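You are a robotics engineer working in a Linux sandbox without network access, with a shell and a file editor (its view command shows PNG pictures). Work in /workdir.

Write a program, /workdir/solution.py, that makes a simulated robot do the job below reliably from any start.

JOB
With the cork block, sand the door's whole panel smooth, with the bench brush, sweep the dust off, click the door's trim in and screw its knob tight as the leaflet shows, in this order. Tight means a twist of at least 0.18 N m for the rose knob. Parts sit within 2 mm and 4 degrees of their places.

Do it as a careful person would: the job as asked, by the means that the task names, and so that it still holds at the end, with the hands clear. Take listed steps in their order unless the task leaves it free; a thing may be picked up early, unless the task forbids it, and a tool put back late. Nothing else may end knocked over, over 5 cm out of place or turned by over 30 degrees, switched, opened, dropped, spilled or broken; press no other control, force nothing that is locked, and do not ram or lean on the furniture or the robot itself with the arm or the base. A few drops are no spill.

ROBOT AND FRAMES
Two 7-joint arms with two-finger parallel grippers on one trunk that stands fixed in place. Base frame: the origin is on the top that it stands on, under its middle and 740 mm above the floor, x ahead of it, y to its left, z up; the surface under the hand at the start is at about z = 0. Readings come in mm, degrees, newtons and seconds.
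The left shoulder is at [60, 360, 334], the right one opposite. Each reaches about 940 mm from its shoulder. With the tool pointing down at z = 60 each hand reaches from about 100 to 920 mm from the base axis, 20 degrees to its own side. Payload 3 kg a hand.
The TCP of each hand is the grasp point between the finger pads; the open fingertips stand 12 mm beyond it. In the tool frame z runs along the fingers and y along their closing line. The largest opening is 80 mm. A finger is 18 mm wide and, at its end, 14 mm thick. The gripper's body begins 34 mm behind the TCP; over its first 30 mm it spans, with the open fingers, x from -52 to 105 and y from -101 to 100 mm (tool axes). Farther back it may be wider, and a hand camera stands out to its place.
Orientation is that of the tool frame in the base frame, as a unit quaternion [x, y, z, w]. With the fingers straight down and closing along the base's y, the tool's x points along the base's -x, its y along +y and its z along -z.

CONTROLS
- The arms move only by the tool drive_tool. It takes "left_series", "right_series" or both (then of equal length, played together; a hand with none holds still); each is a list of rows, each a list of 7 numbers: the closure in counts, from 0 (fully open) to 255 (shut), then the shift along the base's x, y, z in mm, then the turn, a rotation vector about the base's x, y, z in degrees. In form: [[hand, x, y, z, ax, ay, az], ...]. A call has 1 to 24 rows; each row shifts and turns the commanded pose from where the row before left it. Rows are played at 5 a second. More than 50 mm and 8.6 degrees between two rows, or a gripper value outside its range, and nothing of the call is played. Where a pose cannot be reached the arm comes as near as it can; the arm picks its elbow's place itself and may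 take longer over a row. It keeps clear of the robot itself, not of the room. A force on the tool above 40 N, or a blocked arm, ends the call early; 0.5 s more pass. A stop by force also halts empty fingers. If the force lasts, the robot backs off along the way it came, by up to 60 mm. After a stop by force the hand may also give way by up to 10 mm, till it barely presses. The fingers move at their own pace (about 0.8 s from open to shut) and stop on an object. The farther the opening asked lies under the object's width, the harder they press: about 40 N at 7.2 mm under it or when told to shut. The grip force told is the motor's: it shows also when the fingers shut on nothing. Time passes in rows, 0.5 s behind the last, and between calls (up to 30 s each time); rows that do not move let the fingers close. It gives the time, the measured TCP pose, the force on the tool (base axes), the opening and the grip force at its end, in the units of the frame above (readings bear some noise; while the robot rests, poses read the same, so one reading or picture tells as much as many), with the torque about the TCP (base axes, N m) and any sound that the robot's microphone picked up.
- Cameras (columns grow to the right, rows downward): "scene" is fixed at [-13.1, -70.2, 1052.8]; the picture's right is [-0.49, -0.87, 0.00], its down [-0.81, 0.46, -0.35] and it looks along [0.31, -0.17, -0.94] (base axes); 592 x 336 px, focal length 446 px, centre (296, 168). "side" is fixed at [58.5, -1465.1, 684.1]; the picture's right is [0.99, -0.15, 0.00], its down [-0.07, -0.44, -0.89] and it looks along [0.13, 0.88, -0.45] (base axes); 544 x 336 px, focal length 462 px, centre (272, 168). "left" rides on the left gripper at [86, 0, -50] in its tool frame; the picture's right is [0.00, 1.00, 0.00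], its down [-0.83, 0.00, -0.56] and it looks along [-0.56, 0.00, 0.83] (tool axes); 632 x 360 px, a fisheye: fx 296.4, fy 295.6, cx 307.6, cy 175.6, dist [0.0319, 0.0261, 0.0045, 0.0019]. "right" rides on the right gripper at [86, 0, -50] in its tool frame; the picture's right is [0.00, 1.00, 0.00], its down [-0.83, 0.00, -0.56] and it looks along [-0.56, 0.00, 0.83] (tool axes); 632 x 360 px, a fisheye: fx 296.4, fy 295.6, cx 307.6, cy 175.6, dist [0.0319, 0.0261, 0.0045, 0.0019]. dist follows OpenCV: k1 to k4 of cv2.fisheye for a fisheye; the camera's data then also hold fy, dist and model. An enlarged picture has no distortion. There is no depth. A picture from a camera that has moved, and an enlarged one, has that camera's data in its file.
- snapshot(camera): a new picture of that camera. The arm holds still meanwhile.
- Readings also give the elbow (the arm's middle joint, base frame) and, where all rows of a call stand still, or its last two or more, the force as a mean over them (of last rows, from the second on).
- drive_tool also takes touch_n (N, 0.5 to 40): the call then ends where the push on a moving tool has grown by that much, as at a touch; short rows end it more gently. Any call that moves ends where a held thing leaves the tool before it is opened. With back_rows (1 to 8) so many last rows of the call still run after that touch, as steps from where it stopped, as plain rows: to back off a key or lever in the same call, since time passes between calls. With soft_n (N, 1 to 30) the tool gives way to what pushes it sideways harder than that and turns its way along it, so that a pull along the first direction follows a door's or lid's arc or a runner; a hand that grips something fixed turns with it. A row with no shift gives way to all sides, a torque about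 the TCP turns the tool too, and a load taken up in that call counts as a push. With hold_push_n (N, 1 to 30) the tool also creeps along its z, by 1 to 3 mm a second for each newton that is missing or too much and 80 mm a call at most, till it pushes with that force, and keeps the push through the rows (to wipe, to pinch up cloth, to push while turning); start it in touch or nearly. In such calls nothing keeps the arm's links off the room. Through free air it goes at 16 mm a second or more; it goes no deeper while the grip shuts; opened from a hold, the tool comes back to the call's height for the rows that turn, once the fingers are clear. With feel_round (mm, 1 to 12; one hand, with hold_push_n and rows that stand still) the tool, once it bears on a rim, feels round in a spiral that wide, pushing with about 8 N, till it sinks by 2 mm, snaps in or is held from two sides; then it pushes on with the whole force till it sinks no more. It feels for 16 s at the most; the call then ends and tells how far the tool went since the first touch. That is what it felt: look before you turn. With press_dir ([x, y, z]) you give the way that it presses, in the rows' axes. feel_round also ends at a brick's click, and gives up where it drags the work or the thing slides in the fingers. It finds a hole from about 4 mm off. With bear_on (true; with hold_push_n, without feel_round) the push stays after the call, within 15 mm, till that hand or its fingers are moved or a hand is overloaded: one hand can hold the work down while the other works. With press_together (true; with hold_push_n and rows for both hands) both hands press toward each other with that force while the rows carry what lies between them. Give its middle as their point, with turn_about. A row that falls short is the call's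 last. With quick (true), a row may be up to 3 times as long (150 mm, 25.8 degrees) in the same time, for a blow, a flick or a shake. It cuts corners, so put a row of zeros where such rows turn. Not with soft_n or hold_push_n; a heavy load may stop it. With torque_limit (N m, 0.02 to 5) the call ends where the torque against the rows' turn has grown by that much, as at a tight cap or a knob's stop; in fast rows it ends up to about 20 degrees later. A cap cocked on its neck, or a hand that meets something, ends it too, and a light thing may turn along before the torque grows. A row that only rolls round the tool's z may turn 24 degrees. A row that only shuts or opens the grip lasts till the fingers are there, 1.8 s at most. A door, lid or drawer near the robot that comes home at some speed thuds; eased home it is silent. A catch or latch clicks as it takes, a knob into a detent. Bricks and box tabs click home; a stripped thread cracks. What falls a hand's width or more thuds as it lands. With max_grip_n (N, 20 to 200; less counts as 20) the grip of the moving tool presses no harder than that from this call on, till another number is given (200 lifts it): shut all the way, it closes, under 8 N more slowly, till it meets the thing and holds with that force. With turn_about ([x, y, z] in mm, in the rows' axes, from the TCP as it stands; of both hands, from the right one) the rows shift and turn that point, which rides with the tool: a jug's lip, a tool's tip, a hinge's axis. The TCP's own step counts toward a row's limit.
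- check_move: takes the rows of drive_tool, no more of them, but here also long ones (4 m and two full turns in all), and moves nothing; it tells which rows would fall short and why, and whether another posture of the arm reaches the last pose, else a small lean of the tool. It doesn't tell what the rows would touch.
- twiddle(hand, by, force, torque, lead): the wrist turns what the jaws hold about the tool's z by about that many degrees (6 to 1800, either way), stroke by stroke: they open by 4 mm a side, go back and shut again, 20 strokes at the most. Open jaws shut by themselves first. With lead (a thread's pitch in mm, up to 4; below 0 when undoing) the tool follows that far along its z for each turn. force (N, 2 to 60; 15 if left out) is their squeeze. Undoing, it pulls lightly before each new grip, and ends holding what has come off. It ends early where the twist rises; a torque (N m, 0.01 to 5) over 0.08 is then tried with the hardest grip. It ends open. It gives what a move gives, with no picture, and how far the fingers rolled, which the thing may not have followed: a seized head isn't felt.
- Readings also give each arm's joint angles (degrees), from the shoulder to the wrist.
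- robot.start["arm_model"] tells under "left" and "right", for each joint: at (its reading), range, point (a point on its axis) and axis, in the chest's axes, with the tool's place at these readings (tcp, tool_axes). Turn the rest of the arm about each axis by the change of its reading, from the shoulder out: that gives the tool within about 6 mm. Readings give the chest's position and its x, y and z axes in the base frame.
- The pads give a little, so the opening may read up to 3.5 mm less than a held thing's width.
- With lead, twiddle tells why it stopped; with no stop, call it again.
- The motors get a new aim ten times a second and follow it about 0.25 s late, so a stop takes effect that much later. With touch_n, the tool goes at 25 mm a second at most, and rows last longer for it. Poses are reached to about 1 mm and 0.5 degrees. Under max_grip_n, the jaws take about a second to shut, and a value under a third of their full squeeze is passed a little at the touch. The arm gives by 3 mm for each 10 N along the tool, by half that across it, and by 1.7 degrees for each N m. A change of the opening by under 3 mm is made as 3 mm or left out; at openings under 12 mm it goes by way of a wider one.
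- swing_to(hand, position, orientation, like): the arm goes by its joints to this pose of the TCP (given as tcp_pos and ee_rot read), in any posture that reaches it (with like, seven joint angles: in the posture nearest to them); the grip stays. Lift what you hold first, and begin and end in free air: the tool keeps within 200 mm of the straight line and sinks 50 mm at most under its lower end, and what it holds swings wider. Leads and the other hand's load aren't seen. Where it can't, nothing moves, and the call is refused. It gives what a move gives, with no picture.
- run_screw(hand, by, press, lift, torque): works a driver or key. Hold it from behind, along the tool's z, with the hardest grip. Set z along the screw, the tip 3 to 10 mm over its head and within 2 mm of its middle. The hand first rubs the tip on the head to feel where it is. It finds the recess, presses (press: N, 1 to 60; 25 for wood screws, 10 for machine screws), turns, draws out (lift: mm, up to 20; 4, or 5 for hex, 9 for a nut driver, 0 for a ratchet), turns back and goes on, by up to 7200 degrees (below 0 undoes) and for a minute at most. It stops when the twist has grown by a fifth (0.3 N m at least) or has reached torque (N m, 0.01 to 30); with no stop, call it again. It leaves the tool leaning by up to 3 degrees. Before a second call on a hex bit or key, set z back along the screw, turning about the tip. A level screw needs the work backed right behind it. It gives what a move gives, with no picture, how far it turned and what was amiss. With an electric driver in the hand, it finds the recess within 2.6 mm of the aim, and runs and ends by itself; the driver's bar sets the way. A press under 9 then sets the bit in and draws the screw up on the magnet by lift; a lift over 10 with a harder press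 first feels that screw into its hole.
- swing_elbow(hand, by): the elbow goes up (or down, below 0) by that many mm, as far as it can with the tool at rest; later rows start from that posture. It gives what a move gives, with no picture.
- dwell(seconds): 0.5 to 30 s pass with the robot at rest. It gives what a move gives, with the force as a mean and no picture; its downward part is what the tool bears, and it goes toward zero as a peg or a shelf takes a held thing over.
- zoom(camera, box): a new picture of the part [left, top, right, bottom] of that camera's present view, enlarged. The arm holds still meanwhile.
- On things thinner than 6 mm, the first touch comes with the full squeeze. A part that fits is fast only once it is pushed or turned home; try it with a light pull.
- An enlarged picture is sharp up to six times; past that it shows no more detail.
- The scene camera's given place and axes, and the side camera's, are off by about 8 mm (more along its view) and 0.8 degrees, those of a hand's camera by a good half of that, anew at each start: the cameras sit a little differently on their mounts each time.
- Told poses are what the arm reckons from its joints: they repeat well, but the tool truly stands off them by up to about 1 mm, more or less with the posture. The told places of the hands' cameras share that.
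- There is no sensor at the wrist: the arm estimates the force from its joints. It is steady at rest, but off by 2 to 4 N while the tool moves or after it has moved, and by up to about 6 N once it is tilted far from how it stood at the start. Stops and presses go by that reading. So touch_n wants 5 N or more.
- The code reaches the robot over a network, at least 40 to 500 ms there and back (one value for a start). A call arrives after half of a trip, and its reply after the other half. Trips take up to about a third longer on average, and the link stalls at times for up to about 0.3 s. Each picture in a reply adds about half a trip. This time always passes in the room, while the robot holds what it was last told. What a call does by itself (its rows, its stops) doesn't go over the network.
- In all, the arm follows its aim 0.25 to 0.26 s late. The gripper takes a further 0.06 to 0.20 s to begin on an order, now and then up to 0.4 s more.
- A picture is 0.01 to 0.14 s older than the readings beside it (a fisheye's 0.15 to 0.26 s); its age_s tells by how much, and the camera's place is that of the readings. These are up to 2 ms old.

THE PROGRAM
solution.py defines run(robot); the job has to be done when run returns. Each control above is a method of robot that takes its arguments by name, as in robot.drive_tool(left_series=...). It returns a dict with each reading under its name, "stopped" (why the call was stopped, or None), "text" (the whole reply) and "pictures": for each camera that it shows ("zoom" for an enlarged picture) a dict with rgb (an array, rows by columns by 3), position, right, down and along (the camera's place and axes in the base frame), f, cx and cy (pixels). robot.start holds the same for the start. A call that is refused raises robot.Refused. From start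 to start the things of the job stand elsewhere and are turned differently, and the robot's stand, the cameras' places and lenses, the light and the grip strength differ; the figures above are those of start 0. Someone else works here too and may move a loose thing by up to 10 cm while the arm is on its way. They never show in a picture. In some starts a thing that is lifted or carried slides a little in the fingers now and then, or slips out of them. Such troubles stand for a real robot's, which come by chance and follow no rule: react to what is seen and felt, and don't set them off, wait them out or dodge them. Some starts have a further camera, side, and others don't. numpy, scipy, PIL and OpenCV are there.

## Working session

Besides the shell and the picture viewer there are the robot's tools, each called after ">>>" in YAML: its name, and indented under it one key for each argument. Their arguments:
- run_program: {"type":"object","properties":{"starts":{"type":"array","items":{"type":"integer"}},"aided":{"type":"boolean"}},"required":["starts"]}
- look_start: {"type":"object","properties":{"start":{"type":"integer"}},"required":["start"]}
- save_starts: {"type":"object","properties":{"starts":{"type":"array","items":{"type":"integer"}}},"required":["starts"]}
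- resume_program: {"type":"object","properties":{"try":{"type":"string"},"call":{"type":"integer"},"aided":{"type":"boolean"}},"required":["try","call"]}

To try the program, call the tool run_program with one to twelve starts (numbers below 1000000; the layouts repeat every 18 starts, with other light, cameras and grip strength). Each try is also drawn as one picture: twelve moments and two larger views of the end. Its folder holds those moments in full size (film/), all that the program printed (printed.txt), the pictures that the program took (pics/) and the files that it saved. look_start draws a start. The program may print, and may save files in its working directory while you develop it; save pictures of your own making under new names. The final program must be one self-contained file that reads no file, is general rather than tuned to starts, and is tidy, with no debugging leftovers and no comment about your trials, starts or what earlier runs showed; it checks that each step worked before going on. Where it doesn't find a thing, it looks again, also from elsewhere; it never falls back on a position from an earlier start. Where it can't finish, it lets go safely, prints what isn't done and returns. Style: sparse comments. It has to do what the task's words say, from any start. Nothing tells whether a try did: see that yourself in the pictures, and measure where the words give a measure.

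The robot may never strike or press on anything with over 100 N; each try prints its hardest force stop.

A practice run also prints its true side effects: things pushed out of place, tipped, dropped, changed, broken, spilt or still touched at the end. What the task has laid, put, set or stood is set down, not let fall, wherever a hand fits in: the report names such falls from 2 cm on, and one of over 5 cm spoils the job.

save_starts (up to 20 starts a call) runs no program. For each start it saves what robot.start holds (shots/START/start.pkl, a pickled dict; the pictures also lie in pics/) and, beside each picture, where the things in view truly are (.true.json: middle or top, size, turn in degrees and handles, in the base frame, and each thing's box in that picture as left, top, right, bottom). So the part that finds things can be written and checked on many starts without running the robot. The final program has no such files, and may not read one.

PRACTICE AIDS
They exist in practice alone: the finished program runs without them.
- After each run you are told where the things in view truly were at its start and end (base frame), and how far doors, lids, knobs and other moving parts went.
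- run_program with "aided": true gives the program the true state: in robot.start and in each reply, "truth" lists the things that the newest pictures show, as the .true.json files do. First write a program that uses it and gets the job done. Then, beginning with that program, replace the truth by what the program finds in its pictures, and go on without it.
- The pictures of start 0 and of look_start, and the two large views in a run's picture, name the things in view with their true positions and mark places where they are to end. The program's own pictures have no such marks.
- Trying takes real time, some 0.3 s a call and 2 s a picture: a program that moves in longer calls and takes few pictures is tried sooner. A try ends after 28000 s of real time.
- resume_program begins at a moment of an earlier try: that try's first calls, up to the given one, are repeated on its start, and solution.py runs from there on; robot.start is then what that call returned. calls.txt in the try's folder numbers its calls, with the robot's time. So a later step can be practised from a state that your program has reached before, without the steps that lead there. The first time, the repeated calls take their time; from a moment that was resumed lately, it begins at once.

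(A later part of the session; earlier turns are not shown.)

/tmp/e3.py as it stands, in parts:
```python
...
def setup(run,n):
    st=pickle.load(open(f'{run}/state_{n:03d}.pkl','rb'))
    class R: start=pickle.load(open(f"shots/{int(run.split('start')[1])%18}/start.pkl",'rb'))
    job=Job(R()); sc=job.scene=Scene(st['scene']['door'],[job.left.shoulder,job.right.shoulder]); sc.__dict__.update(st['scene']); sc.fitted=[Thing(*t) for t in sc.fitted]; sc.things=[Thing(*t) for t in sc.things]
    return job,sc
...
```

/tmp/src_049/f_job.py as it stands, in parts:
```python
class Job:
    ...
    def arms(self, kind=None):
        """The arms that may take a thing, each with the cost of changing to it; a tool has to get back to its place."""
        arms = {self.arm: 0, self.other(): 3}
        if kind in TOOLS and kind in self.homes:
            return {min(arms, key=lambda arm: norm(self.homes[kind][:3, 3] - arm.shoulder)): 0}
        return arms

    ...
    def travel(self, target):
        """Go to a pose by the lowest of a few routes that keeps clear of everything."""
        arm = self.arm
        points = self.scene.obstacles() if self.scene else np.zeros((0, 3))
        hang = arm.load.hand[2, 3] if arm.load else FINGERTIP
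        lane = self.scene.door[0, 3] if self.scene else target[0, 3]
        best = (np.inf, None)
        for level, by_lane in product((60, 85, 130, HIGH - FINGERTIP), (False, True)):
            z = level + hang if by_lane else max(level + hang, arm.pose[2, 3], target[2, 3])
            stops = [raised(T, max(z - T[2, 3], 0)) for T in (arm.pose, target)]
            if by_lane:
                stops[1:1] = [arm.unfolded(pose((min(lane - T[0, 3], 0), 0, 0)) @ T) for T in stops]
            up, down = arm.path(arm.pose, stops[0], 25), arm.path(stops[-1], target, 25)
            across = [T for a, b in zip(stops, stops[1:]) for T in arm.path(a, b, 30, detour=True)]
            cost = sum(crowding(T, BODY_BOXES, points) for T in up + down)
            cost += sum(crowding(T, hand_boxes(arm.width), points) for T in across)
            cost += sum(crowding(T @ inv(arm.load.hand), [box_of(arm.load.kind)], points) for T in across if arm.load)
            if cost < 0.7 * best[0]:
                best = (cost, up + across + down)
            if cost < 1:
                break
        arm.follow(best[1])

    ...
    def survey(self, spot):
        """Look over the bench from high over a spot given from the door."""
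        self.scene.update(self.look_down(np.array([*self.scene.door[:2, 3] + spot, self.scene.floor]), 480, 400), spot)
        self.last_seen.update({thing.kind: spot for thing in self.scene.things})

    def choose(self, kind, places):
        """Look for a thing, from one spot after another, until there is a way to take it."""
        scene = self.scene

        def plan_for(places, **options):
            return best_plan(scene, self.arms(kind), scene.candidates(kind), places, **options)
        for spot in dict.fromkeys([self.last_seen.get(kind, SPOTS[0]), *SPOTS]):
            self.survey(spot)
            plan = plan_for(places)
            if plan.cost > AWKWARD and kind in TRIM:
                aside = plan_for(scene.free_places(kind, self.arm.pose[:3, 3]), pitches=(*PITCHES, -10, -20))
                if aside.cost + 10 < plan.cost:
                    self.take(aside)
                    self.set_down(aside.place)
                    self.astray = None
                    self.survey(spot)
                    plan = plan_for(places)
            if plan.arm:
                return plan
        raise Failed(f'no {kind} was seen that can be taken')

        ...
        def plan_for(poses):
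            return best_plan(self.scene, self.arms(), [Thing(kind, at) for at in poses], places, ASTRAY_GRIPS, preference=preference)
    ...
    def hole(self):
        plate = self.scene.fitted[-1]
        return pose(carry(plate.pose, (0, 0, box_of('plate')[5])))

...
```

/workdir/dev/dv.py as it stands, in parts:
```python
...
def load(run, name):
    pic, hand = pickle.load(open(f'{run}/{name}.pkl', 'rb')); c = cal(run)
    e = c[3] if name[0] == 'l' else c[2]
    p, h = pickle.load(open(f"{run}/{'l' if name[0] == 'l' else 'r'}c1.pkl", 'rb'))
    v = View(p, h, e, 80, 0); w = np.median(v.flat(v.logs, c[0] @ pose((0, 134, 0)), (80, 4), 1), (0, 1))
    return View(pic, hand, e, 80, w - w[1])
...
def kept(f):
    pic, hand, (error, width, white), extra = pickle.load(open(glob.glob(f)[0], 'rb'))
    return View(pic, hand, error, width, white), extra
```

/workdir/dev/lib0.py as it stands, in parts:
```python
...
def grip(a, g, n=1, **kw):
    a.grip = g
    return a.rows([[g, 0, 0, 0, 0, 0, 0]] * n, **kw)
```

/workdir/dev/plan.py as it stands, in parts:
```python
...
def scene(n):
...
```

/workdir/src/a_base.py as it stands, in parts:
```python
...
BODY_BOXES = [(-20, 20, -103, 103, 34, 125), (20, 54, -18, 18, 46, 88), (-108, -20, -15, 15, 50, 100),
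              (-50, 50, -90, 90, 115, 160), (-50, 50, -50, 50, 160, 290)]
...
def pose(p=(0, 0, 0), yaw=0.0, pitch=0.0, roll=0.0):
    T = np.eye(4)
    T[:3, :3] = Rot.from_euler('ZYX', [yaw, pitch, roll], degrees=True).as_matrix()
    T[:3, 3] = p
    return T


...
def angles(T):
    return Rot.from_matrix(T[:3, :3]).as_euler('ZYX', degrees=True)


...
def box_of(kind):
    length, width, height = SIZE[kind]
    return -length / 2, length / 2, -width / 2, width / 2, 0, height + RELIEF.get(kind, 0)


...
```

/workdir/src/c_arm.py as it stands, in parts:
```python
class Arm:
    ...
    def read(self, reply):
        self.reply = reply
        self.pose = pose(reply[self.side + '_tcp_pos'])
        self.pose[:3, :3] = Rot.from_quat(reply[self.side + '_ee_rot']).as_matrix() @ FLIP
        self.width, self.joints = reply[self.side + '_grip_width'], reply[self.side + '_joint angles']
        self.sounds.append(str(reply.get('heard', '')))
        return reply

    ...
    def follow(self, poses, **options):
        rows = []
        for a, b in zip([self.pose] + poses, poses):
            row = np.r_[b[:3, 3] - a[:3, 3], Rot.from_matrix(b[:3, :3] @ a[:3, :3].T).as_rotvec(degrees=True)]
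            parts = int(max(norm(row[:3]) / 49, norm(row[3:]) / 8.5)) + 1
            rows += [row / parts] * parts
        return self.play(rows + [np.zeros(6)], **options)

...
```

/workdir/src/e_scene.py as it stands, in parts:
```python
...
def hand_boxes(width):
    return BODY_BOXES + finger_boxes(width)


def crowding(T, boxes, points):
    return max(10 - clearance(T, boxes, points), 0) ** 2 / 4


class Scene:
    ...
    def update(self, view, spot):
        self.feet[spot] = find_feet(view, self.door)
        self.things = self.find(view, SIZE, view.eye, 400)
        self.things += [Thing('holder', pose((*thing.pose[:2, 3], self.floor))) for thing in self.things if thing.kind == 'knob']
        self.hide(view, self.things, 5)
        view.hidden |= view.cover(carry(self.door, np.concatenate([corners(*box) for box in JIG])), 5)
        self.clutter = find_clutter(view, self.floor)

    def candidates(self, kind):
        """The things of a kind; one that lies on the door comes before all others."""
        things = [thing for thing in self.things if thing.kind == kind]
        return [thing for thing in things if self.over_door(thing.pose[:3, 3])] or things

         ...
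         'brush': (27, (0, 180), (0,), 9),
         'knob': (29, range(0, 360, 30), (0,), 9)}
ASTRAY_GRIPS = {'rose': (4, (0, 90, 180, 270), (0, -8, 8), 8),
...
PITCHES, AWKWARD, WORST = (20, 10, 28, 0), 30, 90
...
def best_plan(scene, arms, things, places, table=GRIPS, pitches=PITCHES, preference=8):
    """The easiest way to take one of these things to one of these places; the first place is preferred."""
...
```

```bash
cd /workdir; sed -n 290,540p src/f_job.py; cat dev/tail.py dev/exp11.py dev/drop.py dev/exp10.py; cat /tmp/e3.py /tmp/e4.py
```

```text
            self.arm, taker.load = taker, grip._replace(width=taker.width)
        idle = self.other()
        idle.open_to(min(idle.width + 24, 80))
        idle.move(idle.pose @ pose((0, 0, 90)), 15)
        idle.move(idle.rest, detour=True)
        self.arm.move(pose(self.arm.pose[:3, 3]))
        self.origin = T @ pose(yaw=180 * (self.arm is taker))

    def scoop_knob(self, T, tilt):
        """Tip the knob towards leaning on its stud, from where the hand can turn it upright; tells whether it is held."""
        arm = self.right
        self.pick_up(arm, T, make_grip('knob', 1.5, 0, 0, 43, 9))
        head = pose((0, 0, HEAD_RADIUS + 2))
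        if tilt > LYING:
            self.set_down(T @ head @ pose(pitch=(ON_EDGE if tilt == ON_TOP else LEANING) - tilt) @ inv(head))
            return False
        # The stud of a leaning knob touches early when it is tipped further.
        once, twice = (T @ pose(pitch=k * (LEANING - LYING)) for k in (1, 2))
        if self.lower(once) < 7.5:
            if self.lower(twice) > 7.5:
                self.lower(once)
            self.release()
            return False
        leaning = head @ pose(pitch=LEANING) @ pose((0, 0, -HEAD_HEIGHT))
        self.origin, arm.load = T @ leaning, arm.load._replace(hand=inv(leaning) @ arm.load.hand)
        arm.move(raised(arm.pose, 50), 15)
        return True

    def retrieve(self):
        """Lay the thing that has gone astray on the panel and turn it the right way up; the knob stays in the hand."""
        kind, near, tray = self.astray, self.arm.pose[:3, 3], self.scene.door @ pose((25, 0, 0), 90)
        for _ in range(10):
            T, tilt = self.seek(kind, near, tray)
            ready = kind in TOOLS and not tilt
            near, on_tray = tray[:3, 3], apart(T, tray) < 35 and (ready or abs(angles(inv(tray) @ T)[0]) < 30)
            if not tilt and (on_tray or kind == 'knob'):
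                if self.scene.over_door(T[:3, 3]):
                    self.last_seen[kind] = SPOTS[2]
                return
            if not on_tray:
                places = [(self.scene.door if ready else tray) @ pose(yaw=yaw) for yaw in (0, 180)]
                near = self.fetch(kind, T, places, 40 * (tilt and kind != 'rose'))
            elif kind == 'knob':
                if self.scoop_knob(T, tilt):
                    return
            elif kind == 'rose':
                self.pick_up(self.right, T, make_grip(kind, 1.5, 0, 0, 45, 9))
                self.set_down(tray @ pose((15, 0, 15), 0, -70))
            else:
                self.hand_over(kind, T)
                self.set_down(self.origin)
        raise Failed(f'the {kind} could not be set upright')

    # Sanding and sweeping

    def inspect_panel(self):
        door = self.scene.door
        self.use(self.right, door[:3, 3])
        view = self.look_down(door[:3, 3], 260, 105)
        if not view.inside(view.project(carry(door, block((2 * PANEL[0], 2 * PANEL[1], 0))))).all():
            raise Failed('the panel could not be looked at')
        return judge_panel(view, door)

    def rub(self, kind, force, strokes):
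        """Press a tool on the panel and draw it to and fro between these points; then put it back."""
        door = self.scene.door
        self.take(self.choose(kind, [door]))
        arm = self.arm
        stops = [door @ pose((x, y, 0)) @ arm.load.hand for x, y in [(0, 0)] + strokes]
        self.lower(door)
        arm.press(force, 4)
        catches = 0
        for i in range(1, len(stops), 2):
            line = [raised(T, arm.pose[2, 3] - T[2, 3]) for T in stops[i:i + 2]]
            way = [T for a, b in zip([arm.pose] + line, line) for T in arm.path(a, b, 25)]
            catches += arm.follow(way, hold_push_n=force, press_dir=[0, 0, -1])
            if catches > 2:
                raise Failed(f'the {kind} keeps catching on something')
        arm.move(raised(arm.pose, 25), 10)
        self.set_down(self.homes[kind] @ pose(yaw=angles(arm.load.hand)[0]))
        self.astray = None

    def sand(self):
        lengthwise = [(x, y) for x in (8, -8) * 4 for y in (72, -72)]
        self.rub('cork block', 12, lengthwise + [(x, y) for y in (-70, 70) for x in (8, -8) * 4])
        ridges, self.dusty_contrast = self.inspect_panel()
        if ridges > 0.06:
            raise Failed('the panel is still rough')

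    def sweep(self):
        self.rub('brush', 7, [(x, y) for x in (8, -8) * 2 for y in (95, -95)])
        if self.inspect_panel()[1] < 1.3 * self.dusty_contrast:
            raise Failed('the panel is still dusty')

    # Trim

    def sight(self, mouth):
        """Measure the held part and its pocket in one picture; gives the hand's pose with the part in the mouth."""
        arm, scene = self.arm, self.scene
        size = SIZE[arm.load.kind]
        part = arm.pose @ inv(arm.load.hand)
        view = arm.zoom(np.r_[carry(part, block(size)), carry(mouth, block(np.add(size, (50, 50, -size[2]))))])
        scene.hide(view, scene.fitted, 4)
        outline = -np.clip(view.warm, 0.4, 0.75) - 2 * np.clip(cv2.GaussianBlur(view.yellow, (0, 0), 1.5), 0.12, 0.25)
        stages = [(outline, 7), (outline, 4), (view.blue, 2), (view.blue, 1.2), (view.blue, 0.8)]
        part, seen = fit_pose(view, stages, partial(box_lines, size), part, (2, 0.5, 3, 0.7, 1, 0.3))
        if agreement(seen) < 0.3:
            raise Failed(f'the {arm.load.kind} sits askew in the fingers')
        scene.hide(view, scene.fitted + [Thing(arm.load.kind, part)], 6)
        empty = [pocket for pocket in POCKETS if all(apart(thing.pose, scene.door @ seat(pocket)) > 5 for thing in scene.fitted)]
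        lines = place_lines(inv(mouth) @ scene.door, join([pocket_lines(pocket, 3) for pocket in empty]))
        mouth, seen = fit_pose(view, product([view.blue], (3, 2, 1.2, 0.8)), lambda _: lines, mouth, (2, 2, 0.3, 0.2, 0.05, 0.05))
        arm.load = arm.load._replace(hand=inv(part) @ view.hand)
        return mouth

    def insert(self, mouth):
        """Set the held part into its pocket; gives the pocket's mouth as it was measured."""
        arm = self.arm
        kind = arm.load.kind
        inward = np.sign(carry(inv(mouth), self.scene.door[:3, 3])[1])
        for _ in range(3):
            self.travel(mouth @ pose((0, 22 * inward * ('strip' in kind), 30)) @ arm.load.hand)
            measured = self.sight(mouth)
            target = measured @ arm.load.hand
            arm.creep(arm.path(arm.pose, raised(target, 14), 15))
            arm.settle(raised(target, 3), carry(inv(arm.load.hand), block(SIZE[kind])), 0.3)
            if arm.sink(target, POCKET_DEPTH + 2, 0.8):
                return measured
            arm.move(raised(arm.pose, 20), 7)
        raise Failed(f'the {kind} did not go into its pocket')

    def snapped(self):
        heard = ' '.join(self.sounds)
        return heard.rfind('snap') > heard.rfind('pop')

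    def click(self, kind, mouth, grip):
        """Press a part that lies in its pocket home with the shut fingertips."""
        arm = self.arm
        arm.open_to(0)
        hand = pose((0, 0, 0), *angles(mouth @ grip.hand))
        tip = carry(hand, (9 * np.sign(angles(hand)[1].round()), 0, -FINGERTIP))
        top = carry(mouth, (0, 0, box_of(kind)[5] - POCKET_DEPTH))
        arm.move(pose(top - tip + (0, 0, 10)) @ hand, 15)
        arm.move(pose(top - tip + (0, 0, 3.5)) @ hand, 4)
        if kind == 'plate':
            arm.press(12, 8)
        else:
            for force in (10, 15, 20, 25, 30):
                if not self.snapped():
                    arm.press(force, 4)
            if not self.snapped():
                arm.move(raised(arm.pose, -3), 0.5, touch_n=9)
        proud = (arm.pose[:3, 3] + tip - top)[2]
        arm.move(raised(arm.pose, 35), 10)
        if not (proud < 2.5 and self.lies_in(mouth, kind) if kind == 'plate' else self.snapped()):
            raise Failed(f'the {kind} did not go home')

    def lies_in(self, mouth, kind):
        """Whether a part that has no catch to be heard is seen in its pocket."""
        view = self.look_down(mouth[:3, 3], 280, SIZE[kind][0])
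        return any(apart(thing.pose, mouth) < 3 for thing in self.scene.find(view, [kind], mouth[:3, 3], 100))

    def fit(self, pocket):
        kind, mouth = pocket[0], self.scene.door @ seat(pocket)
        if not self.snapped():
            plan = self.choose(kind, [mouth @ pose(yaw=yaw) for yaw in range(0, 360, 90 if kind == 'rose' else 180)])
            self.take(plan)
            mouth, grip = self.insert(plan.place), self.arm.load
            self.arm.open_to(grip.width + 10)
            self.arm.move(raised(self.arm.pose, 28), 10)
            self.click(kind, mouth, grip)
        self.astray = None
        self.sounds.clear()
        self.scene.fitted.append(Thing(kind, raised(mouth, -POCKET_DEPTH)))

    # Knob

    def hole(self):
        plate = self.scene.fitted[-1]
        return pose(carry(plate.pose, (0, 0, box_of('plate')[5])))

    def set_knob(self):
        """Stand the knob's stud in the plate's hole."""
        places = [self.hole() @ pose(yaw=yaw) for yaw in range(0, 360, 15)]
        if self.arm.load:
            place = min(places, key=lambda T: self.arm.strain(T @ self.arm.load.hand))
        else:
            plan = self.choose('knob', places)
            self.take(plan)
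            place = plan.place
        arm = self.arm
        target = place @ arm.load.hand
        self.travel(raised(target, 15))
        # The fingers centre the knob only along their closing line.
        for slide in (0, 4, -4, 8, -8):
            aim = pose(carry(pose(yaw=angles(target)[0]), (slide, 0, 0))) @ target
            arm.move(raised(arm.pose, max(aim[2, 3] + 10 - arm.pose[2, 3], 0)))
            arm.settle(raised(aim, 7), np.zeros((1, 3)), 0.3)
            if arm.sink(aim, STUD_LENGTH, 4):
                break
        else:
            raise Failed('the knob did not go into its hole')
        arm.open_to(50)
        self.astray = None
        arm.move(raised(arm.pose, 50), 10)

    def screw_knob(self):
        """Run the knob down in long strokes with a light grip, tighten it, and feel that it has come down."""
        hole = self.hole()
        arm = self.use(self.right, hole[:3, 3])
        grasp = raised(hole, HEAD_HEIGHT - STUD_LENGTH + 4)
        arm.open_to(46)
        self.travel(arm.unfolded(raised(grasp, 220) @ pose(pitch=10)))
        # This near the shoulder the hand only points straight down with the elbow swung aside.
        arm.swing(raised(grasp, 220), 1)
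        arm.move(raised(grasp, 25), 25)
        arm.settle(grasp, np.zeros((1, 3)), 0.3)
        for stroke in range(20):
            arm.roll(arm.joints[6] + 150)
            arm.open_to(0, max_grip_n=20)
            if abs(arm.width - 2 * HEAD_RADIUS) > 4:
                raise Failed('the fingers did not close on the knob')
            seated = arm.roll(-239, torque_limit=0.3)
            arm.open_to(46, max_grip_n=200)
            if seated and arm.tighten(TWIST):
                break
        else:
            raise Failed('the knob did not come tight')
        arm.open_to(46)
        arm.roll(arm.joints[6] + 75)
        top = raised(hole, SIZE['knob'][2] - STUD_LENGTH + FINGERTIP) @ pose(yaw=angles(arm.pose)[0])
        arm.move(raised(top, 14), 10)
        arm.open_to(0)
        arm.move(raised(top, -3), 0.7, touch_n=7)
        proud = arm.pose[2, 3] - top[2, 3]
        arm.move(raised(grasp, 220) @ pose(yaw=angles(arm.pose)[0]), 20)
        if proud > 3:
            raise Failed('the knob jammed before it was down')


def run(robot):
    job = Job(robot)
    steps = [('finding the door', job.find_door), ('sanding the panel', job.sand), ('sweeping the dust off', job.sweep)]
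    steps += [(f'clicking in a {pocket[0]}', partial(job.fit, pocket)) for pocket in POCKETS]
    steps += [('setting the knob in', job.set_knob), ('screwing the knob tight', job.screw_knob)]
    while steps and job.attempt(steps[0][1]):
        steps.pop(0)
    job.astray = None
    job.attempt(lambda: job.travel(job.arm.rest), 2)
    print('Not done: ' + '; '.join(name for name, _ in steps) if steps else 'The job is done.')


# ---- development hooks (not part of the final program)
import pickle as _pk
np.set_printoptions(precision=2, suppress=True, linewidth=200)
_n = [0]
_logf = []
def log(*a):
    if not _logf: _logf.append(open('log.txt', 'w'))
    print(*a, file=_logf[0], flush=True)
def _keep(tag, view, *extra):
    _n[0] += 1
    _pk.dump((view.picture, view.hand, view._args, extra), open('%03d_%s.pkl' % (_n[0], tag), 'wb'))
_vi = View.__init__
def _vinit(self, picture, hand, error, width, white):
    _vi(self, picture, hand, error, width, white); self._args = (error, width, white)
View.__init__ = _vinit
_z = Arm.zoom
def _zoom(self, points):
    import sys
    v = _z(self, points); f = sys._getframe(1); job = f.f_locals.get('self')
    _keep((f.f_back if f.f_code.co_name == 'look_down' else f).f_code.co_name, v, self.side, tuple(self.load) if self.load else None, job.scene.door if getattr(job, 'scene', None) else None,
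          [tuple(t) for t in job.scene.fitted] if getattr(job, 'scene', None) else None, f.f_locals.get('mouth'))
    return v
Arm.zoom = _zoom
def _st(a):
    r = a.reply; s = a.side
    return '%s t%.0f p%s a%s F%s w%.1f q%s' % (s[0], r['clock'], a.pose[:3, 3].round(1), angles(a.pose).round(1), np.round(r[s + '_contact_force']).astype(int), a.width, np.round(r[s + '_joint angles']).astype(int))
_calls = [0]
_rd = Arm.read
def _read(self, reply):
    o = _rd(self, reply)
    if reply.get('stopped') and 'as much as was asked' not in reply['stopped']: log('   STOP', reply['stopped'][:230], _st(self))
    ex = [l for l in reply.get('text', '').split('\n') if l and 'allow a turn' not in l and not l.startswith(('left_', 'right_', 'clock', 'chest', 'stops so', 'stopped', 'hardest press', 'heard'))]
    if ex and reply is not self.robot.start: log('   note', str(ex)[:260])
    return o
Arm.read = _read
def _wrap(cls, name, show):
    f = getattr(cls, name)
    def g(self, *a, **k):
        r = f(self, *a, **k); show(self, r, *a, **k); return r
    setattr(cls, name, g)
_wrap(Job, 'choose', lambda j, p, *a: log('plan', p.thing.kind, p.arm.side, 'cost %.0f' % p.cost, 'at', p.thing.pose[:3, 3].round(), '%.0f' % angles(p.thing.pose)[0], 'grip', p.grip.hand[:3, 3].round(), angles(p.grip.hand)[:2].round(), p.grip.opening, 'to', p.place[:2, 3].round(), '%.0f' % angles(p.place)[0]))
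_wrap(Job, 'take', lambda j, r, p: log('  took, close-up shift', (j.origin[:3, 3] - p.thing.pose[:3, 3]).round(1), _st(j.arm)))
_wrap(Job, 'pick_up', lambda j, r, a, T, g: log('  picked up', g.hand[:3, 3].round(), angles(g.hand)[:2].round(), 'dz %.1f' % (a.load.hand[2, 3] - g.hand[2, 3]), _st(a)))
_wrap(Job, 'seek', lambda j, r, k, *a: log('  seek', k, r[0][:3, 3].round(1), '%.0f' % angles(r[0])[0], 'tilt', r[1]))
_wrap(Job, 'lower', lambda j, r, *a: log('  lowered %.1f' % r, _st(j.arm)))
_wrap(Job, 'find_door', lambda j, r: log('door', j.scene.door[:3, 3], angles(j.scene.door), j.right.error, j.left.error))
_wrap(Arm, 'press', lambda a, r, f, n, **k: log('    press', f, k or '', _st(a), ''.join(a.sounds)))
_wrap(Arm, 'settle', lambda a, r, T, pts, tol: tol < 0.4 and log('    settle miss', (a.pose[:3, 3] - T[:3, 3]).round(2), (angles(a.pose) - angles(T)).round(2), 'z %.1f' % T[2, 3]))
_sg = Job.sight
def _sight(self, mouth):
    h = self.arm.load.hand; m = _sg(self, mouth); d = h @ inv(self.arm.load.hand); e = inv(mouth) @ m
    log('    sight part', d[:3, 3], angles(d), 'mouth', e[:3, 3], angles(e)); return m
Job.sight = _sight
_fl = Arm.follow
def _follow(self, poses, **o):
    r = _fl(self, poses, **o)
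    if not o and norm(self.pose[:3, 3] - poses[-1][:3, 3]) > 4: log('   SHORT', poses[-1][:3, 3].round(), angles(poses[-1]).round(), _st(self))
    return r
Arm.follow = _follow
_rd2 = Arm.read
def _read2(self, reply):
    if reply.get('heard') and reply is not self.robot.start: log('   heard', reply['heard'], 't%.0f' % reply['clock'])
    return _rd2(self, reply)
Arm.read = _read2
def resumed(robot, n):
    s = _pk.load(open('/workdir/shots/%d/start.pkl' % (n % 18), 'rb'))
    class R:
        start = {**s, **{k: v for k, v in robot.start.items() if k != 'pictures'}}
        def __getattr__(self, k): return getattr(robot, k)
    return R()
def tr(r, *names):
    return [(t['name'][:9], t['centre'], t['yaw'], t['tilt']) for t in r.get('truth', []) if any(n in t['name'] for n in names)]
_wrap(Arm, 'sink', lambda a, r, T, d, e: log('    sink', r, '%.1f' % (T[2, 3] - a.pose[2, 3]), _st(a)))
_wrap(Arm, 'tighten', lambda a, r, t: log('    tighten', r, _st(a)))
_wrap(Arm, 'swing', lambda a, r, T, s: log('    swing', _st(a)))
_wrap(Job, 'inspect_panel', lambda j, r: log('  panel', np.round(r, 3) * 100))
class Counting:
    def __init__(self, robot, n=0): self._r, self._n = robot, n
    def __getattr__(self, k):
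        f = getattr(self._r, k)
        if k in ('start', 'Refused'): return f
        def g(**kw):
            self._n += 1; return f(**kw)
        return g
_ji = Job.__init__
def _jinit(self, robot): _ji(self, Counting(robot))
Job.__init__ = _jinit
def state(job):
    return dict(arm=job.arm.side, arms={a.side: (a.error, a.white, a.closure) for a in (job.left, job.right)}, last_seen=job.last_seen, homes=job.homes, haze=job.dusty_contrast, astray=job.astray,
                scene=job.scene and {**job.scene.__dict__, 'fitted': [tuple(t) for t in job.scene.fitted], 'things': [tuple(t) for t in job.scene.things]})
def restore(robot, n, f, call=None):
    job = Job(resumed(robot, n)); s = _pk.load(open(f, 'rb')); job.robot._n = call or int(f[-7:-4])
    for a in (job.left, job.right): a.error, a.white, a.closure = s['arms'][a.side]
    job.arm = getattr(job, s['arm']); job.last_seen, job.homes, job.dusty_contrast = s['last_seen'], s['homes'], s['haze']; job.astray = s.get('astray')
    job.scene = Scene(s['scene']['door'], [job.left.shoulder, job.right.shoulder]); job.scene.__dict__.update(s['scene'])
    if 'leaflets' in s['scene']: job.scene.feet = {k: p[p[:, 2] < 1] for k, p in job.scene.__dict__.pop('leaflets').items()}
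    job.scene.fitted = [Thing(*t) for t in job.scene.fitted]; job.scene.things = [Thing(*t) for t in job.scene.things]
    return job
def _mark(job, what):
    n = job.robot._n; log('== call', n, 't%.0f' % job.arm.reply['clock'], what)
    _pk.dump(state(job), open('state_%03d.pkl' % n, 'wb'))
_rt = Job.retrieve
def _retrieve(self):
    _mark(self, 'retrieve ' + self.astray)
    try: _rt(self)
    except Exception as e: log('TROUBLE', repr(e)[:150], _st(self.arm)); raise
Job.retrieve = _retrieve
_at = Job.attempt
def _attempt(self, step, *a):
    def logged():
        if not self.arm.load: _mark(self, getattr(step, '__name__', None) or step.args)
        try: step()
        except Exception as e: log('TROUBLE', repr(e)[:150], _st(self.arm)); raise
    return _at(self, logged, *a)
Job.attempt = _attempt
_wrap(Job, 'lies_in', lambda j, r, m, k: log('  lies_in', r))
_wrap(Job, 'drag', lambda j, r, a, k, T, g: log('  dragged', T[:3, 3].round(), g[:3, 3].round(), _st(a)))

def run(robot):
    import re
    for d, n in CASES:
        d = '/workdir/runs/' + d
        t = re.findall(r'== call %d t(\d+) ' % n, open(d + '/log.txt').read())[0]
        if abs(int(t) - robot.start['clock']) < 1.5: break
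    job = restore(robot, int(d.split('start')[1]), d + '/state_%03d.pkl' % n)
    step = job.set_knob if not job.astray else lambda: None
    print(job.attempt(step, 3))
CASES = [('043_start6', 502), ('043_start8', 283), ('043_start8', 561), ('043_start11', 785), ('043_start5', 141), ('043_start1', 143), ('043_start2', 688)]

NAME = {'rose': 'corner rose', 'long strip': 'long beading', 'short strip': 'short beading', 'plate': 'backplate', 'cork block': 'cork', 'brush': 'brush', 'knob': 'rose knob'}
def true_near(job, kind, p):
    ts = [t for t in job.arm.robot.snapshot(camera=job.arm.side).get('truth', []) if NAME[kind] in t['name']]
    t = ts and min(ts, key=lambda t: norm(np.subtract(t['centre'][:2], p[:2])))
    return t and (t['centre'], t['yaw'], t['tilt'])
_sk = Job.seek
def _seek(self, kind, *a):
    r = _sk(self, kind, *a); log('     truth', true_near(self, kind, r[0][:3, 3])); return r
Job.seek = _seek
_lc = locate
def locate(view, image, shape, T, half):
    r = _lc(view, image, shape, T, half)
    import sys
    if sys._getframe(1).f_code.co_name != 'find_tool': log('     score %.2f' % r[0], r[1][:2, 3].round())
    return r
def drop(job, kind, where, yaw=None, roll=0, pitch=0, v=(0, -25)):
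    log('#### drop', kind, where, roll, pitch)
    places = [pose(where, y) for y in (range(0, 360, 30) if yaw is None else (yaw, yaw + 180))]
    plan = job.choose(kind, places); job.take(plan)
    arm = job.arm
    job.travel(pose((-2 * v[0], -2 * v[1], 0)) @ plan.place @ arm.load.hand)
    if roll or pitch:
        T = arm.pose.copy(); T[:3, :3] = (pose(yaw=angles(T)[0]) @ pose(pitch=angles(T)[1] + pitch, roll=roll))[:3, :3]; arm.move(T)
    c = int(255 * (1 - min(arm.width + 25, 80) / 80)); arm.load = None; arm.closure = c
    arm.read(arm.robot.drive_tool(**{arm.side + '_series': [[255, *v, 0, 0, 0, 0], [255, *v, 0, 0, 0, 0], [c, *v, 0, 0, 0, 0], [c, *v, 0, 0, 0, 0]]}))
    if roll or pitch: arm.move(raised(arm.pose, 40)); arm.move(pose(arm.pose[:3, 3], angles(arm.pose)[0], 20))
    job.back_off()

DROP = {'cork block', 'brush', 'plate', 'knob', 'rose', 'long strip', 'short strip'}
_tv = Job.travel
def _travel(self, target):
    import sys
    arm = self.arm
    if arm.load and arm.load.kind in DROP:
        kind = arm.load.kind; DROP.discard(kind)
        rng = np.random.default_rng(int(abs(self.scene.door[0, 3]) * 1e5) + len(DROP))
        arm.move(raised(arm.pose, 60 + arm.load.hand[2, 3] - arm.pose[2, 3] + rng.uniform(-10, 5)), 25)
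        d = target[:2, 3] - arm.pose[:2, 3]; v = (d / norm(d) * 28).tolist(); n = int(rng.integers(0, 4))
        c = int(255 * (1 - min(arm.width + 25, 80) / 80)); arm.load = None; arm.closure = c
        arm.read(arm.robot.drive_tool(**{arm.side + '_series': [[255, *v, 0, 0, 0, 0]] * n + [[c, *v, 0, 0, 0, 0]] * 2}))
        log('#### dropped', kind, n, _st(arm))
        raise Failed('scripted drop')
    return _tv(self, target)
Job.travel = _travel
def run(robot):
    job = Job(robot)
    for step in (job.find_door, job.sand, job.sweep, *[partial(job.fit, POCKETS[k]) for k in (0, 4, 6, 8)], job.set_knob):
        r = job.attempt(step, 5); log('RESULT', r); print(r, end=' '); job.astray = None
        if not r and not isinstance(step, partial): break
    job.attempt(lambda: job.travel(job.arm.rest), 2)
import sys,re
exec(open('/workdir/dev/dv.py').read())
def setup(run,n):
    st=pickle.load(open(f'{run}/state_{n:03d}.pkl','rb'))
    class R: start=pickle.load(open(f"shots/{int(run.split('start')[1])%18}/start.pkl",'rb'))
    job=Job(R()); sc=job.scene=Scene(st['scene']['door'],[job.left.shoulder,job.right.shoulder]); sc.__dict__.update(st['scene']); sc.fitted=[Thing(*t) for t in sc.fitted]; sc.things=[Thing(*t) for t in sc.things]
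    return job,sc
if __name__=='__main__':
  for run in sorted(glob.glob('runs/03[89]_*')+glob.glob('runs/040_*')):
    txt=open(run+'/log.txt').read(); out=[]
    ms=list(re.finditer(r'^plan (.*?) (left|right) cost (\d+) at \[(.*?)\] (\S+) grip \[(.*?)\] \[(.*?)\]',txt,re.M))
    for m in ms:
        n=re.search(r'== call (\d+)',txt[m.end():]); job,sc=setup(run,int(n.group(1)))
        arm=getattr(job,m.group(2)); T=pose(np.array(m.group(4).split(),float),float(m.group(5)))@pose(np.array(m.group(6).split(),float),*np.array(m.group(7).split(),float))
        b=sc.backdrop(); c=min(clearance(arm.wrist(raised(T,dz)),FOREARM_BOXES,b) for dz in (0,50))
        if c<12: out.append((m.group(1),m.group(2),m.group(3),T[:2,3].round().tolist(),m.group(7),round(c)))
    print(run,out)
__name__='x'
exec(open('/tmp/e3.py').read())
job,sc=setup('runs/043_start8',571); v,_=kept(sorted(glob.glob('runs/043_start8/*survey.pkl'))[-1]); sc.update(v,(65,-310))
places=[job.hole()@pose(yaw=y) for y in range(0,360,15)]
arm=job.right; pts=sc.obstacles(but=sc.candidates('knob')[0]); b=sc.backdrop()
for pitch in (20,28,38,45):
  for yaw in (-30,-45,-60,-75,-90):
    P=sc.candidates('knob')[0].pose@make_grip('knob',29,yaw,0,pitch,9).hand
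    print(pitch,yaw,'strain %.0f'%arm.strain(P),'hand',[round(clearance(raised(P,dz),hand_boxes(80 if dz else 49),pts)) for dz in (0,25,50,80,110)],'wrist',[round(clearance(arm.wrist(raised(P,dz)),FOREARM_BOXES,b)) for dz in (0,50)])
```

```bash
cd /workdir; sed -i 's/^FOREARM_BOXES = .*/FOREARM_BOXES = [(-145, -35, -50, 122, 165, 265)]/' src/a_base.py; dev/build.sh; cat dev/dv.py | head -30; python3 /tmp/e3.py; python3 /tmp/e4.py
```

```text
import sys, glob, pickle, json
import numpy as np, cv2
sys.path.insert(0, '/workdir/dev')
from mont import mont
exec(''.join(open(f).read() for f in sorted(glob.glob('/workdir/src/[a-y]_*.py'))))
np.set_printoptions(precision=2, suppress=True, linewidth=170)
RUNS = ['runs/017_start0', 'runs/017_start7'] + ['runs/018_start%d' % i for i in (2, 4, 8, 9, 12, 13, 16, 5)]
def cal(run): return pickle.load(open(run + '/cal.pkl', 'rb'))
def load(run, name):
    pic, hand = pickle.load(open(f'{run}/{name}.pkl', 'rb')); c = cal(run)
    e = c[3] if name[0] == 'l' else c[2]
    p, h = pickle.load(open(f"{run}/{'l' if name[0] == 'l' else 'r'}c1.pkl", 'rb'))
    v = View(p, h, e, 80, 0); w = np.median(v.flat(v.logs, c[0] @ pose((0, 134, 0)), (80, 4), 1), (0, 1))
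    return View(pic, hand, e, 80, w - w[1])
def truth(n):
    seen = {}
    for f in glob.glob(f'/workdir/shots/{n % 18}/pics/*.true.json'):
        d = json.load(open(f)); d = d if isinstance(d, list) else d.get('things', d)
        for t in d: seen[(t['name'], tuple(t['centre']))] = t
    return list(seen.values())
def bgr(v): return v.rgb[..., ::-1].copy()
def kept(f):
    pic, hand, (error, width, white), extra = pickle.load(open(glob.glob(f)[0], 'rb'))
    return View(pic, hand, error, width, white), extra
runs/038_start19 []
runs/038_start20 []
runs/039_start23 [('rose', 'left', '6', [583.0, 72.0], '-90.   0.', 2)]
runs/039_start24 []
runs/039_start25 []
runs/039_start26 []
runs/040_start28 []
runs/040_start29 []
runs/040_start30 []
runs/040_start31 []
runs/040_start32 []
runs/040_start33 []
runs/040_start34 []
runs/040_start36 []
20 -30 strain 0 hand [-11, -21, -22, -22, -20] wrist [-18, 7]
20 -45 strain 0 hand [0, -8, -17, -18, -7] wrist [-11, 12]
20 -60 strain 1 hand [-3, 4, -2, -8, 5] wrist [-4, 12]
20 -75 strain 1 hand [-8, 0, 10, 10, 12] wrist [4, 12]
20 -90 strain 1 hand [-14, -6, 1, 12, 12] wrist [12, 12]
28 -30 strain 0 hand [6, -4, -12, -21, -12] wrist [-35, 2]
28 -45 strain 0 hand [6, 8, 0, -9, -2] wrist [-25, 11]
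28 -60 strain 1 hand [3, 9, 12, 9, 10] wrist [-11, 12]
28 -75 strain 1 hand [-5, 4, 12, 12, 12] wrist [2, 12]
28 -90 strain 1 hand [-12, -2, 6, 12, 12] wrist [12, 12]
38 -30 strain 0 hand [-3, -3, -7, -3, -7] wrist [-28, 12]
38 -45 strain 0 hand [-19, -11, 4, 12, 4] wrist [-17, 12]
38 -60 strain 1 hand [-18, -10, 0, 12, 12] wrist [7, 12]
38 -75 strain 1 hand [-1, 9, 12, 12, 12] wrist [12, 12]
38 -90 strain 1 hand [-6, 3, 9, 12, 12] wrist [12, 12]
45 -30 strain 0 hand [-16, -13, -13, -16, -13] wrist [-14, 5]
45 -45 strain 0 hand [-29, -33, -27, -6, 0] wrist [-2, 12]
45 -60 strain 1 hand [-34, -25, -17, -7, 12] wrist [12, 12]
45 -75 strain 1 hand [-12, -3, 5, 12, 12] wrist [12, 12]
45 -90 strain 1 hand [-2, -3, -1, 10, 12] wrist [12, 12]
```

```bash
cd /workdir; python3 - <<'E'
import re
p='src/e_scene.py'; s=open(p).read()
s=s.replace("'knob': (29, range(0, 360, 30), (0,), 9)}","'knob': (29, range(0, 360, 15), (0,), 9)}")
open(p,'w').write(s)
p='src/f_job.py'; s=open(p).read()
old=s[s.index("            cost = sum(crowding(T, BODY_BOXES, points) for T in up + down)"):s.index("            if cost < 1:\n                break\n        arm.follow(best[1])")]
new="""            crowds = [crowding(T, BODY_BOXES, points) for T in up + down]
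            crowds += [crowding(T, hand_boxes(arm.width), points) for T in across]
            crowds += [crowding(T @ inv(arm.load.hand), [box_of(arm.load.kind)], points) for T in across if arm.load]
            cost = norm(crowds)
            if cost < 0.7 * best[0]:
                best = (cost, up + across + down)
"""
s=s.replace(old,new)
s=s.replace("    def choose(self, kind, places):","    def choose(self, kind, places, pitches=PITCHES):")
s=s.replace("""        def plan_for(places, **options):
            return best_plan(scene, self.arms(kind), scene.candidates(kind), places, **options)""","""        def plan_for(places, *more):
            return best_plan(scene, self.arms(kind), scene.candidates(kind), places, pitches=(*pitches, *more))""")
s=s.replace("self.arm.pose[:3, 3]), pitches=(*PITCHES, -10, -20))","self.arm.pose[:3, 3]), -10, -20)")
s=s.replace("plan = self.choose('knob', places)","plan = self.choose('knob', places, (*PITCHES, 38))")
open(p,'w').write(s)
E
diff /tmp/src_049/f_job.py src/f_job.py; dev/build.sh dev/tail.py dev/drop.py dev/exp11.py
cat > /tmp/e5.py <<'E'
__name__='x'
exec(open('/tmp/e3.py').read())
import time
job,sc=setup('runs/043_start8',571); v,_=kept(sorted(glob.glob('runs/043_start8/*survey.pkl'))[-1]); sc.update(v,(65,-310))
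places=[job.hole()@pose(yaw=y) for y in range(0,360,15)]
t=time.time(); p=best_plan(sc,job.arms('knob'),sc.candidates('knob'),places,pitches=(*PITCHES,38)); print(time.time()-t,p.cost,p.arm.side,angles(p.grip.hand),p.grip.opening,angles(p.place))
E
python3 /tmp/e5.py
```

```text
46,48c46,49
<             cost = sum(crowding(T, BODY_BOXES, points) for T in up + down)
<             cost += sum(crowding(T, hand_boxes(arm.width), points) for T in across)
<             cost += sum(crowding(T @ inv(arm.load.hand), [box_of(arm.load.kind)], points) for T in across if arm.load)
---
>             crowds = [crowding(T, BODY_BOXES, points) for T in up + down]
>             crowds += [crowding(T, hand_boxes(arm.width), points) for T in across]
>             crowds += [crowding(T @ inv(arm.load.hand), [box_of(arm.load.kind)], points) for T in across if arm.load]
>             cost = norm(crowds)
143c144
<     def choose(self, kind, places):
---
>     def choose(self, kind, places, pitches=PITCHES):
147,148c148,149
<         def plan_for(places, **options):
<             return best_plan(scene, self.arms(kind), scene.candidates(kind), places, **options)
---
>         def plan_for(places, *more):
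>             return best_plan(scene, self.arms(kind), scene.candidates(kind), places, pitches=(*pitches, *more))
153c154
<                 aside = plan_for(scene.free_places(kind, self.arm.pose[:3, 3]), pitches=(*PITCHES, -10, -20))
---
>                 aside = plan_for(scene.free_places(kind, self.arm.pose[:3, 3]), -10, -20)
477c478
<             plan = self.choose('knob', places)
---
>             plan = self.choose('knob', places, (*PITCHES, 38))
0.8346056938171387 33.71477629520136 right [-75.  38.   0.] 49 [0. 0. 0.]
```

>>> resume_program:
  try: "runs/043_start8"
  call: 561
  aided: true

```text
start 8: the program ran to its end; ended at 1060 s after 32 calls; force stops 0; side effects: none; picture: runs/050_start8/film.png
truly, at the start (base frame, mm): cork block middle [399.0, -558.0, 20.0], turned -2.0 degrees; rough door paint middle [335.0, -284.0, 31.0], turned -90.0 degrees; bench brush middle [298.0, -690.0, 25.0], turned 1.0 degrees; door dust middle [335.0, -284.0, 31.0], turned -90.0 degrees; leaf backplate middle [375.0, -636.0, 6.0], turned -91.0 degrees; corner rose middle [329.0, 65.0, 10.0], turned -93.0 degrees; corner rose middle [380.0, 41.0, 10.0], turned -107.0 degrees; corner rose middle [490.0, 133.0, 10.0], turned -132.0 degrees; corner rose middle [526.0, 34.0, 10.0], turned -61.0 degrees; long beading strip middle [317.0, -71.0, 8.0], turned 8.0 degrees; long beading strip middle [363.0, -6.0, 8.0], turned -3.0 degrees; short beading strip middle [179.0, 16.0, 8.0], turned -112.0 degrees; short beading strip middle [242.0, 94.0, 8.0], turned -89.0 degrees; rose knob middle [529.0, -581.0, 33.0], turned -117.0 degrees; door leaflet middle [570.0, -275.0, 133.0], turned -91.0 degrees; knob holder middle [529.0, -581.0, 13.0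], turned -117.0 degrees
truly, at the end (base frame, mm): cork block middle [400.0, -558.0, 20.0], turned -1.0 degrees; rough door paint middle [335.0, -284.0, 31.0], turned -90.0 degrees; bench brush middle [298.0, -690.0, 25.0], turned 0.0 degrees; leaf backplate middle [335.0, -447.0, 31.0], turned -90.0 degrees; corner rose middle [329.0, 65.0, 10.0], turned -93.0 degrees; corner rose middle [380.0, 41.0, 10.0], turned -107.0 degrees; corner rose middle [490.0, 133.0, 10.0], turned -132.0 degrees; corner rose middle [261.0, -396.0, 35.0], turned -90.0 degrees; long beading strip middle [317.0, -69.0, 8.0], turned 8.0 degrees; long beading strip middle [351.0, -103.0, 7.0], turned 0.0 degrees; short beading strip middle [335.0, -396.0, 33.0], turned -90.0 degrees; short beading strip middle [242.0, 94.0, 8.0], turned -89.0 degrees; rose knob middle [335.0, -447.0, 49.0], turned -112.0 degrees; door leaflet middle [558.0, -343.0, 133.0], turned -90.0 degrees; knob holder middle [530.0, -589.0, 13.0], turned -112.0 degrees; foam roller middle [385.0, 570.0, 50.0], turned 0.0 degrees
True
```

>>> resume_program:
  try: "runs/043_start2"
  call: 688
  aided: true

```text
start 2: the program ran to its end; ended at 1891 s after 306 calls; force stops 0; side effects: none; picture: runs/051_start2/film.png
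truly, at the start (base frame, mm): cork block middle [289.0, -582.0, 20.0], turned 18.0 degrees; rough door paint middle [335.0, -284.0, 31.0], turned -90.0 degrees; bench brush middle [304.0, -669.0, 25.0], turned -5.0 degrees; door dust middle [335.0, -284.0, 31.0], turned -90.0 degrees; leaf backplate middle [421.0, -576.0, 6.0], turned -103.0 degrees; corner rose middle [293.0, 89.0, 10.0], turned -112.0 degrees; corner rose middle [378.0, 44.0, 10.0], turned -105.0 degrees; corner rose middle [521.0, 82.0, 10.0], turned -129.0 degrees; corner rose middle [441.0, 45.0, 10.0], turned -61.0 degrees; long beading strip middle [319.0, -77.0, 8.0], turned -4.0 degrees; long beading strip middle [395.0, -7.0, 8.0], turned -2.0 degrees; short beading strip middle [162.0, 25.0, 8.0], turned -102.0 degrees; short beading strip middle [202.0, -37.0, 8.0], turned -95.0 degrees; rose knob middle [505.0, -575.0, 33.0], turned -87.0 degrees; knob holder middle [505.0, -575.0, 13.0], turned -87.0 degrees; door leaflet middle [592.0, -255.0, 133.0], turned -93.0 degrees
truly, at the end (base frame, mm): cork block middle [219.0, -569.0, 20.0], turned -161.0 degrees; rough door paint middle [335.0, -284.0, 31.0], turned -90.0 degrees; bench brush middle [305.0, -669.0, 25.0], turned -6.0 degrees; door dust middle [335.0, -284.0, 31.0], turned -90.0 degrees; leaf backplate middle [360.0, -284.0, 36.0], turned 0.0 degrees; corner rose middle [293.0, 89.0, 10.0], turned -112.0 degrees; corner rose middle [378.0, 44.0, 10.0], turned -105.0 degrees; corner rose middle [521.0, 82.0, 10.0], turned -129.0 degrees; corner rose middle [261.0, -396.0, 35.0], turned -90.0 degrees; long beading strip middle [261.0, -284.0, 33.0], turned -90.0 degrees; long beading strip middle [395.0, -9.0,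 8.0], turned -3.0 degrees; short beading strip middle [162.0, 25.0, 8.0], turned -102.0 degrees; short beading strip middle [335.0, -396.0, 33.0], turned -90.0 degrees; rose knob middle [505.0, -575.0, 33.0], turned -87.0 degrees; door leaflet middle [592.0, -255.0, 133.0], turned -93.0 degrees; foam roller middle [385.0, 570.0, 50.0], turned 0.0 degrees
Trouble: the plate slipped out of the fingers
Trouble: the plate slipped out of the fingers
True
```

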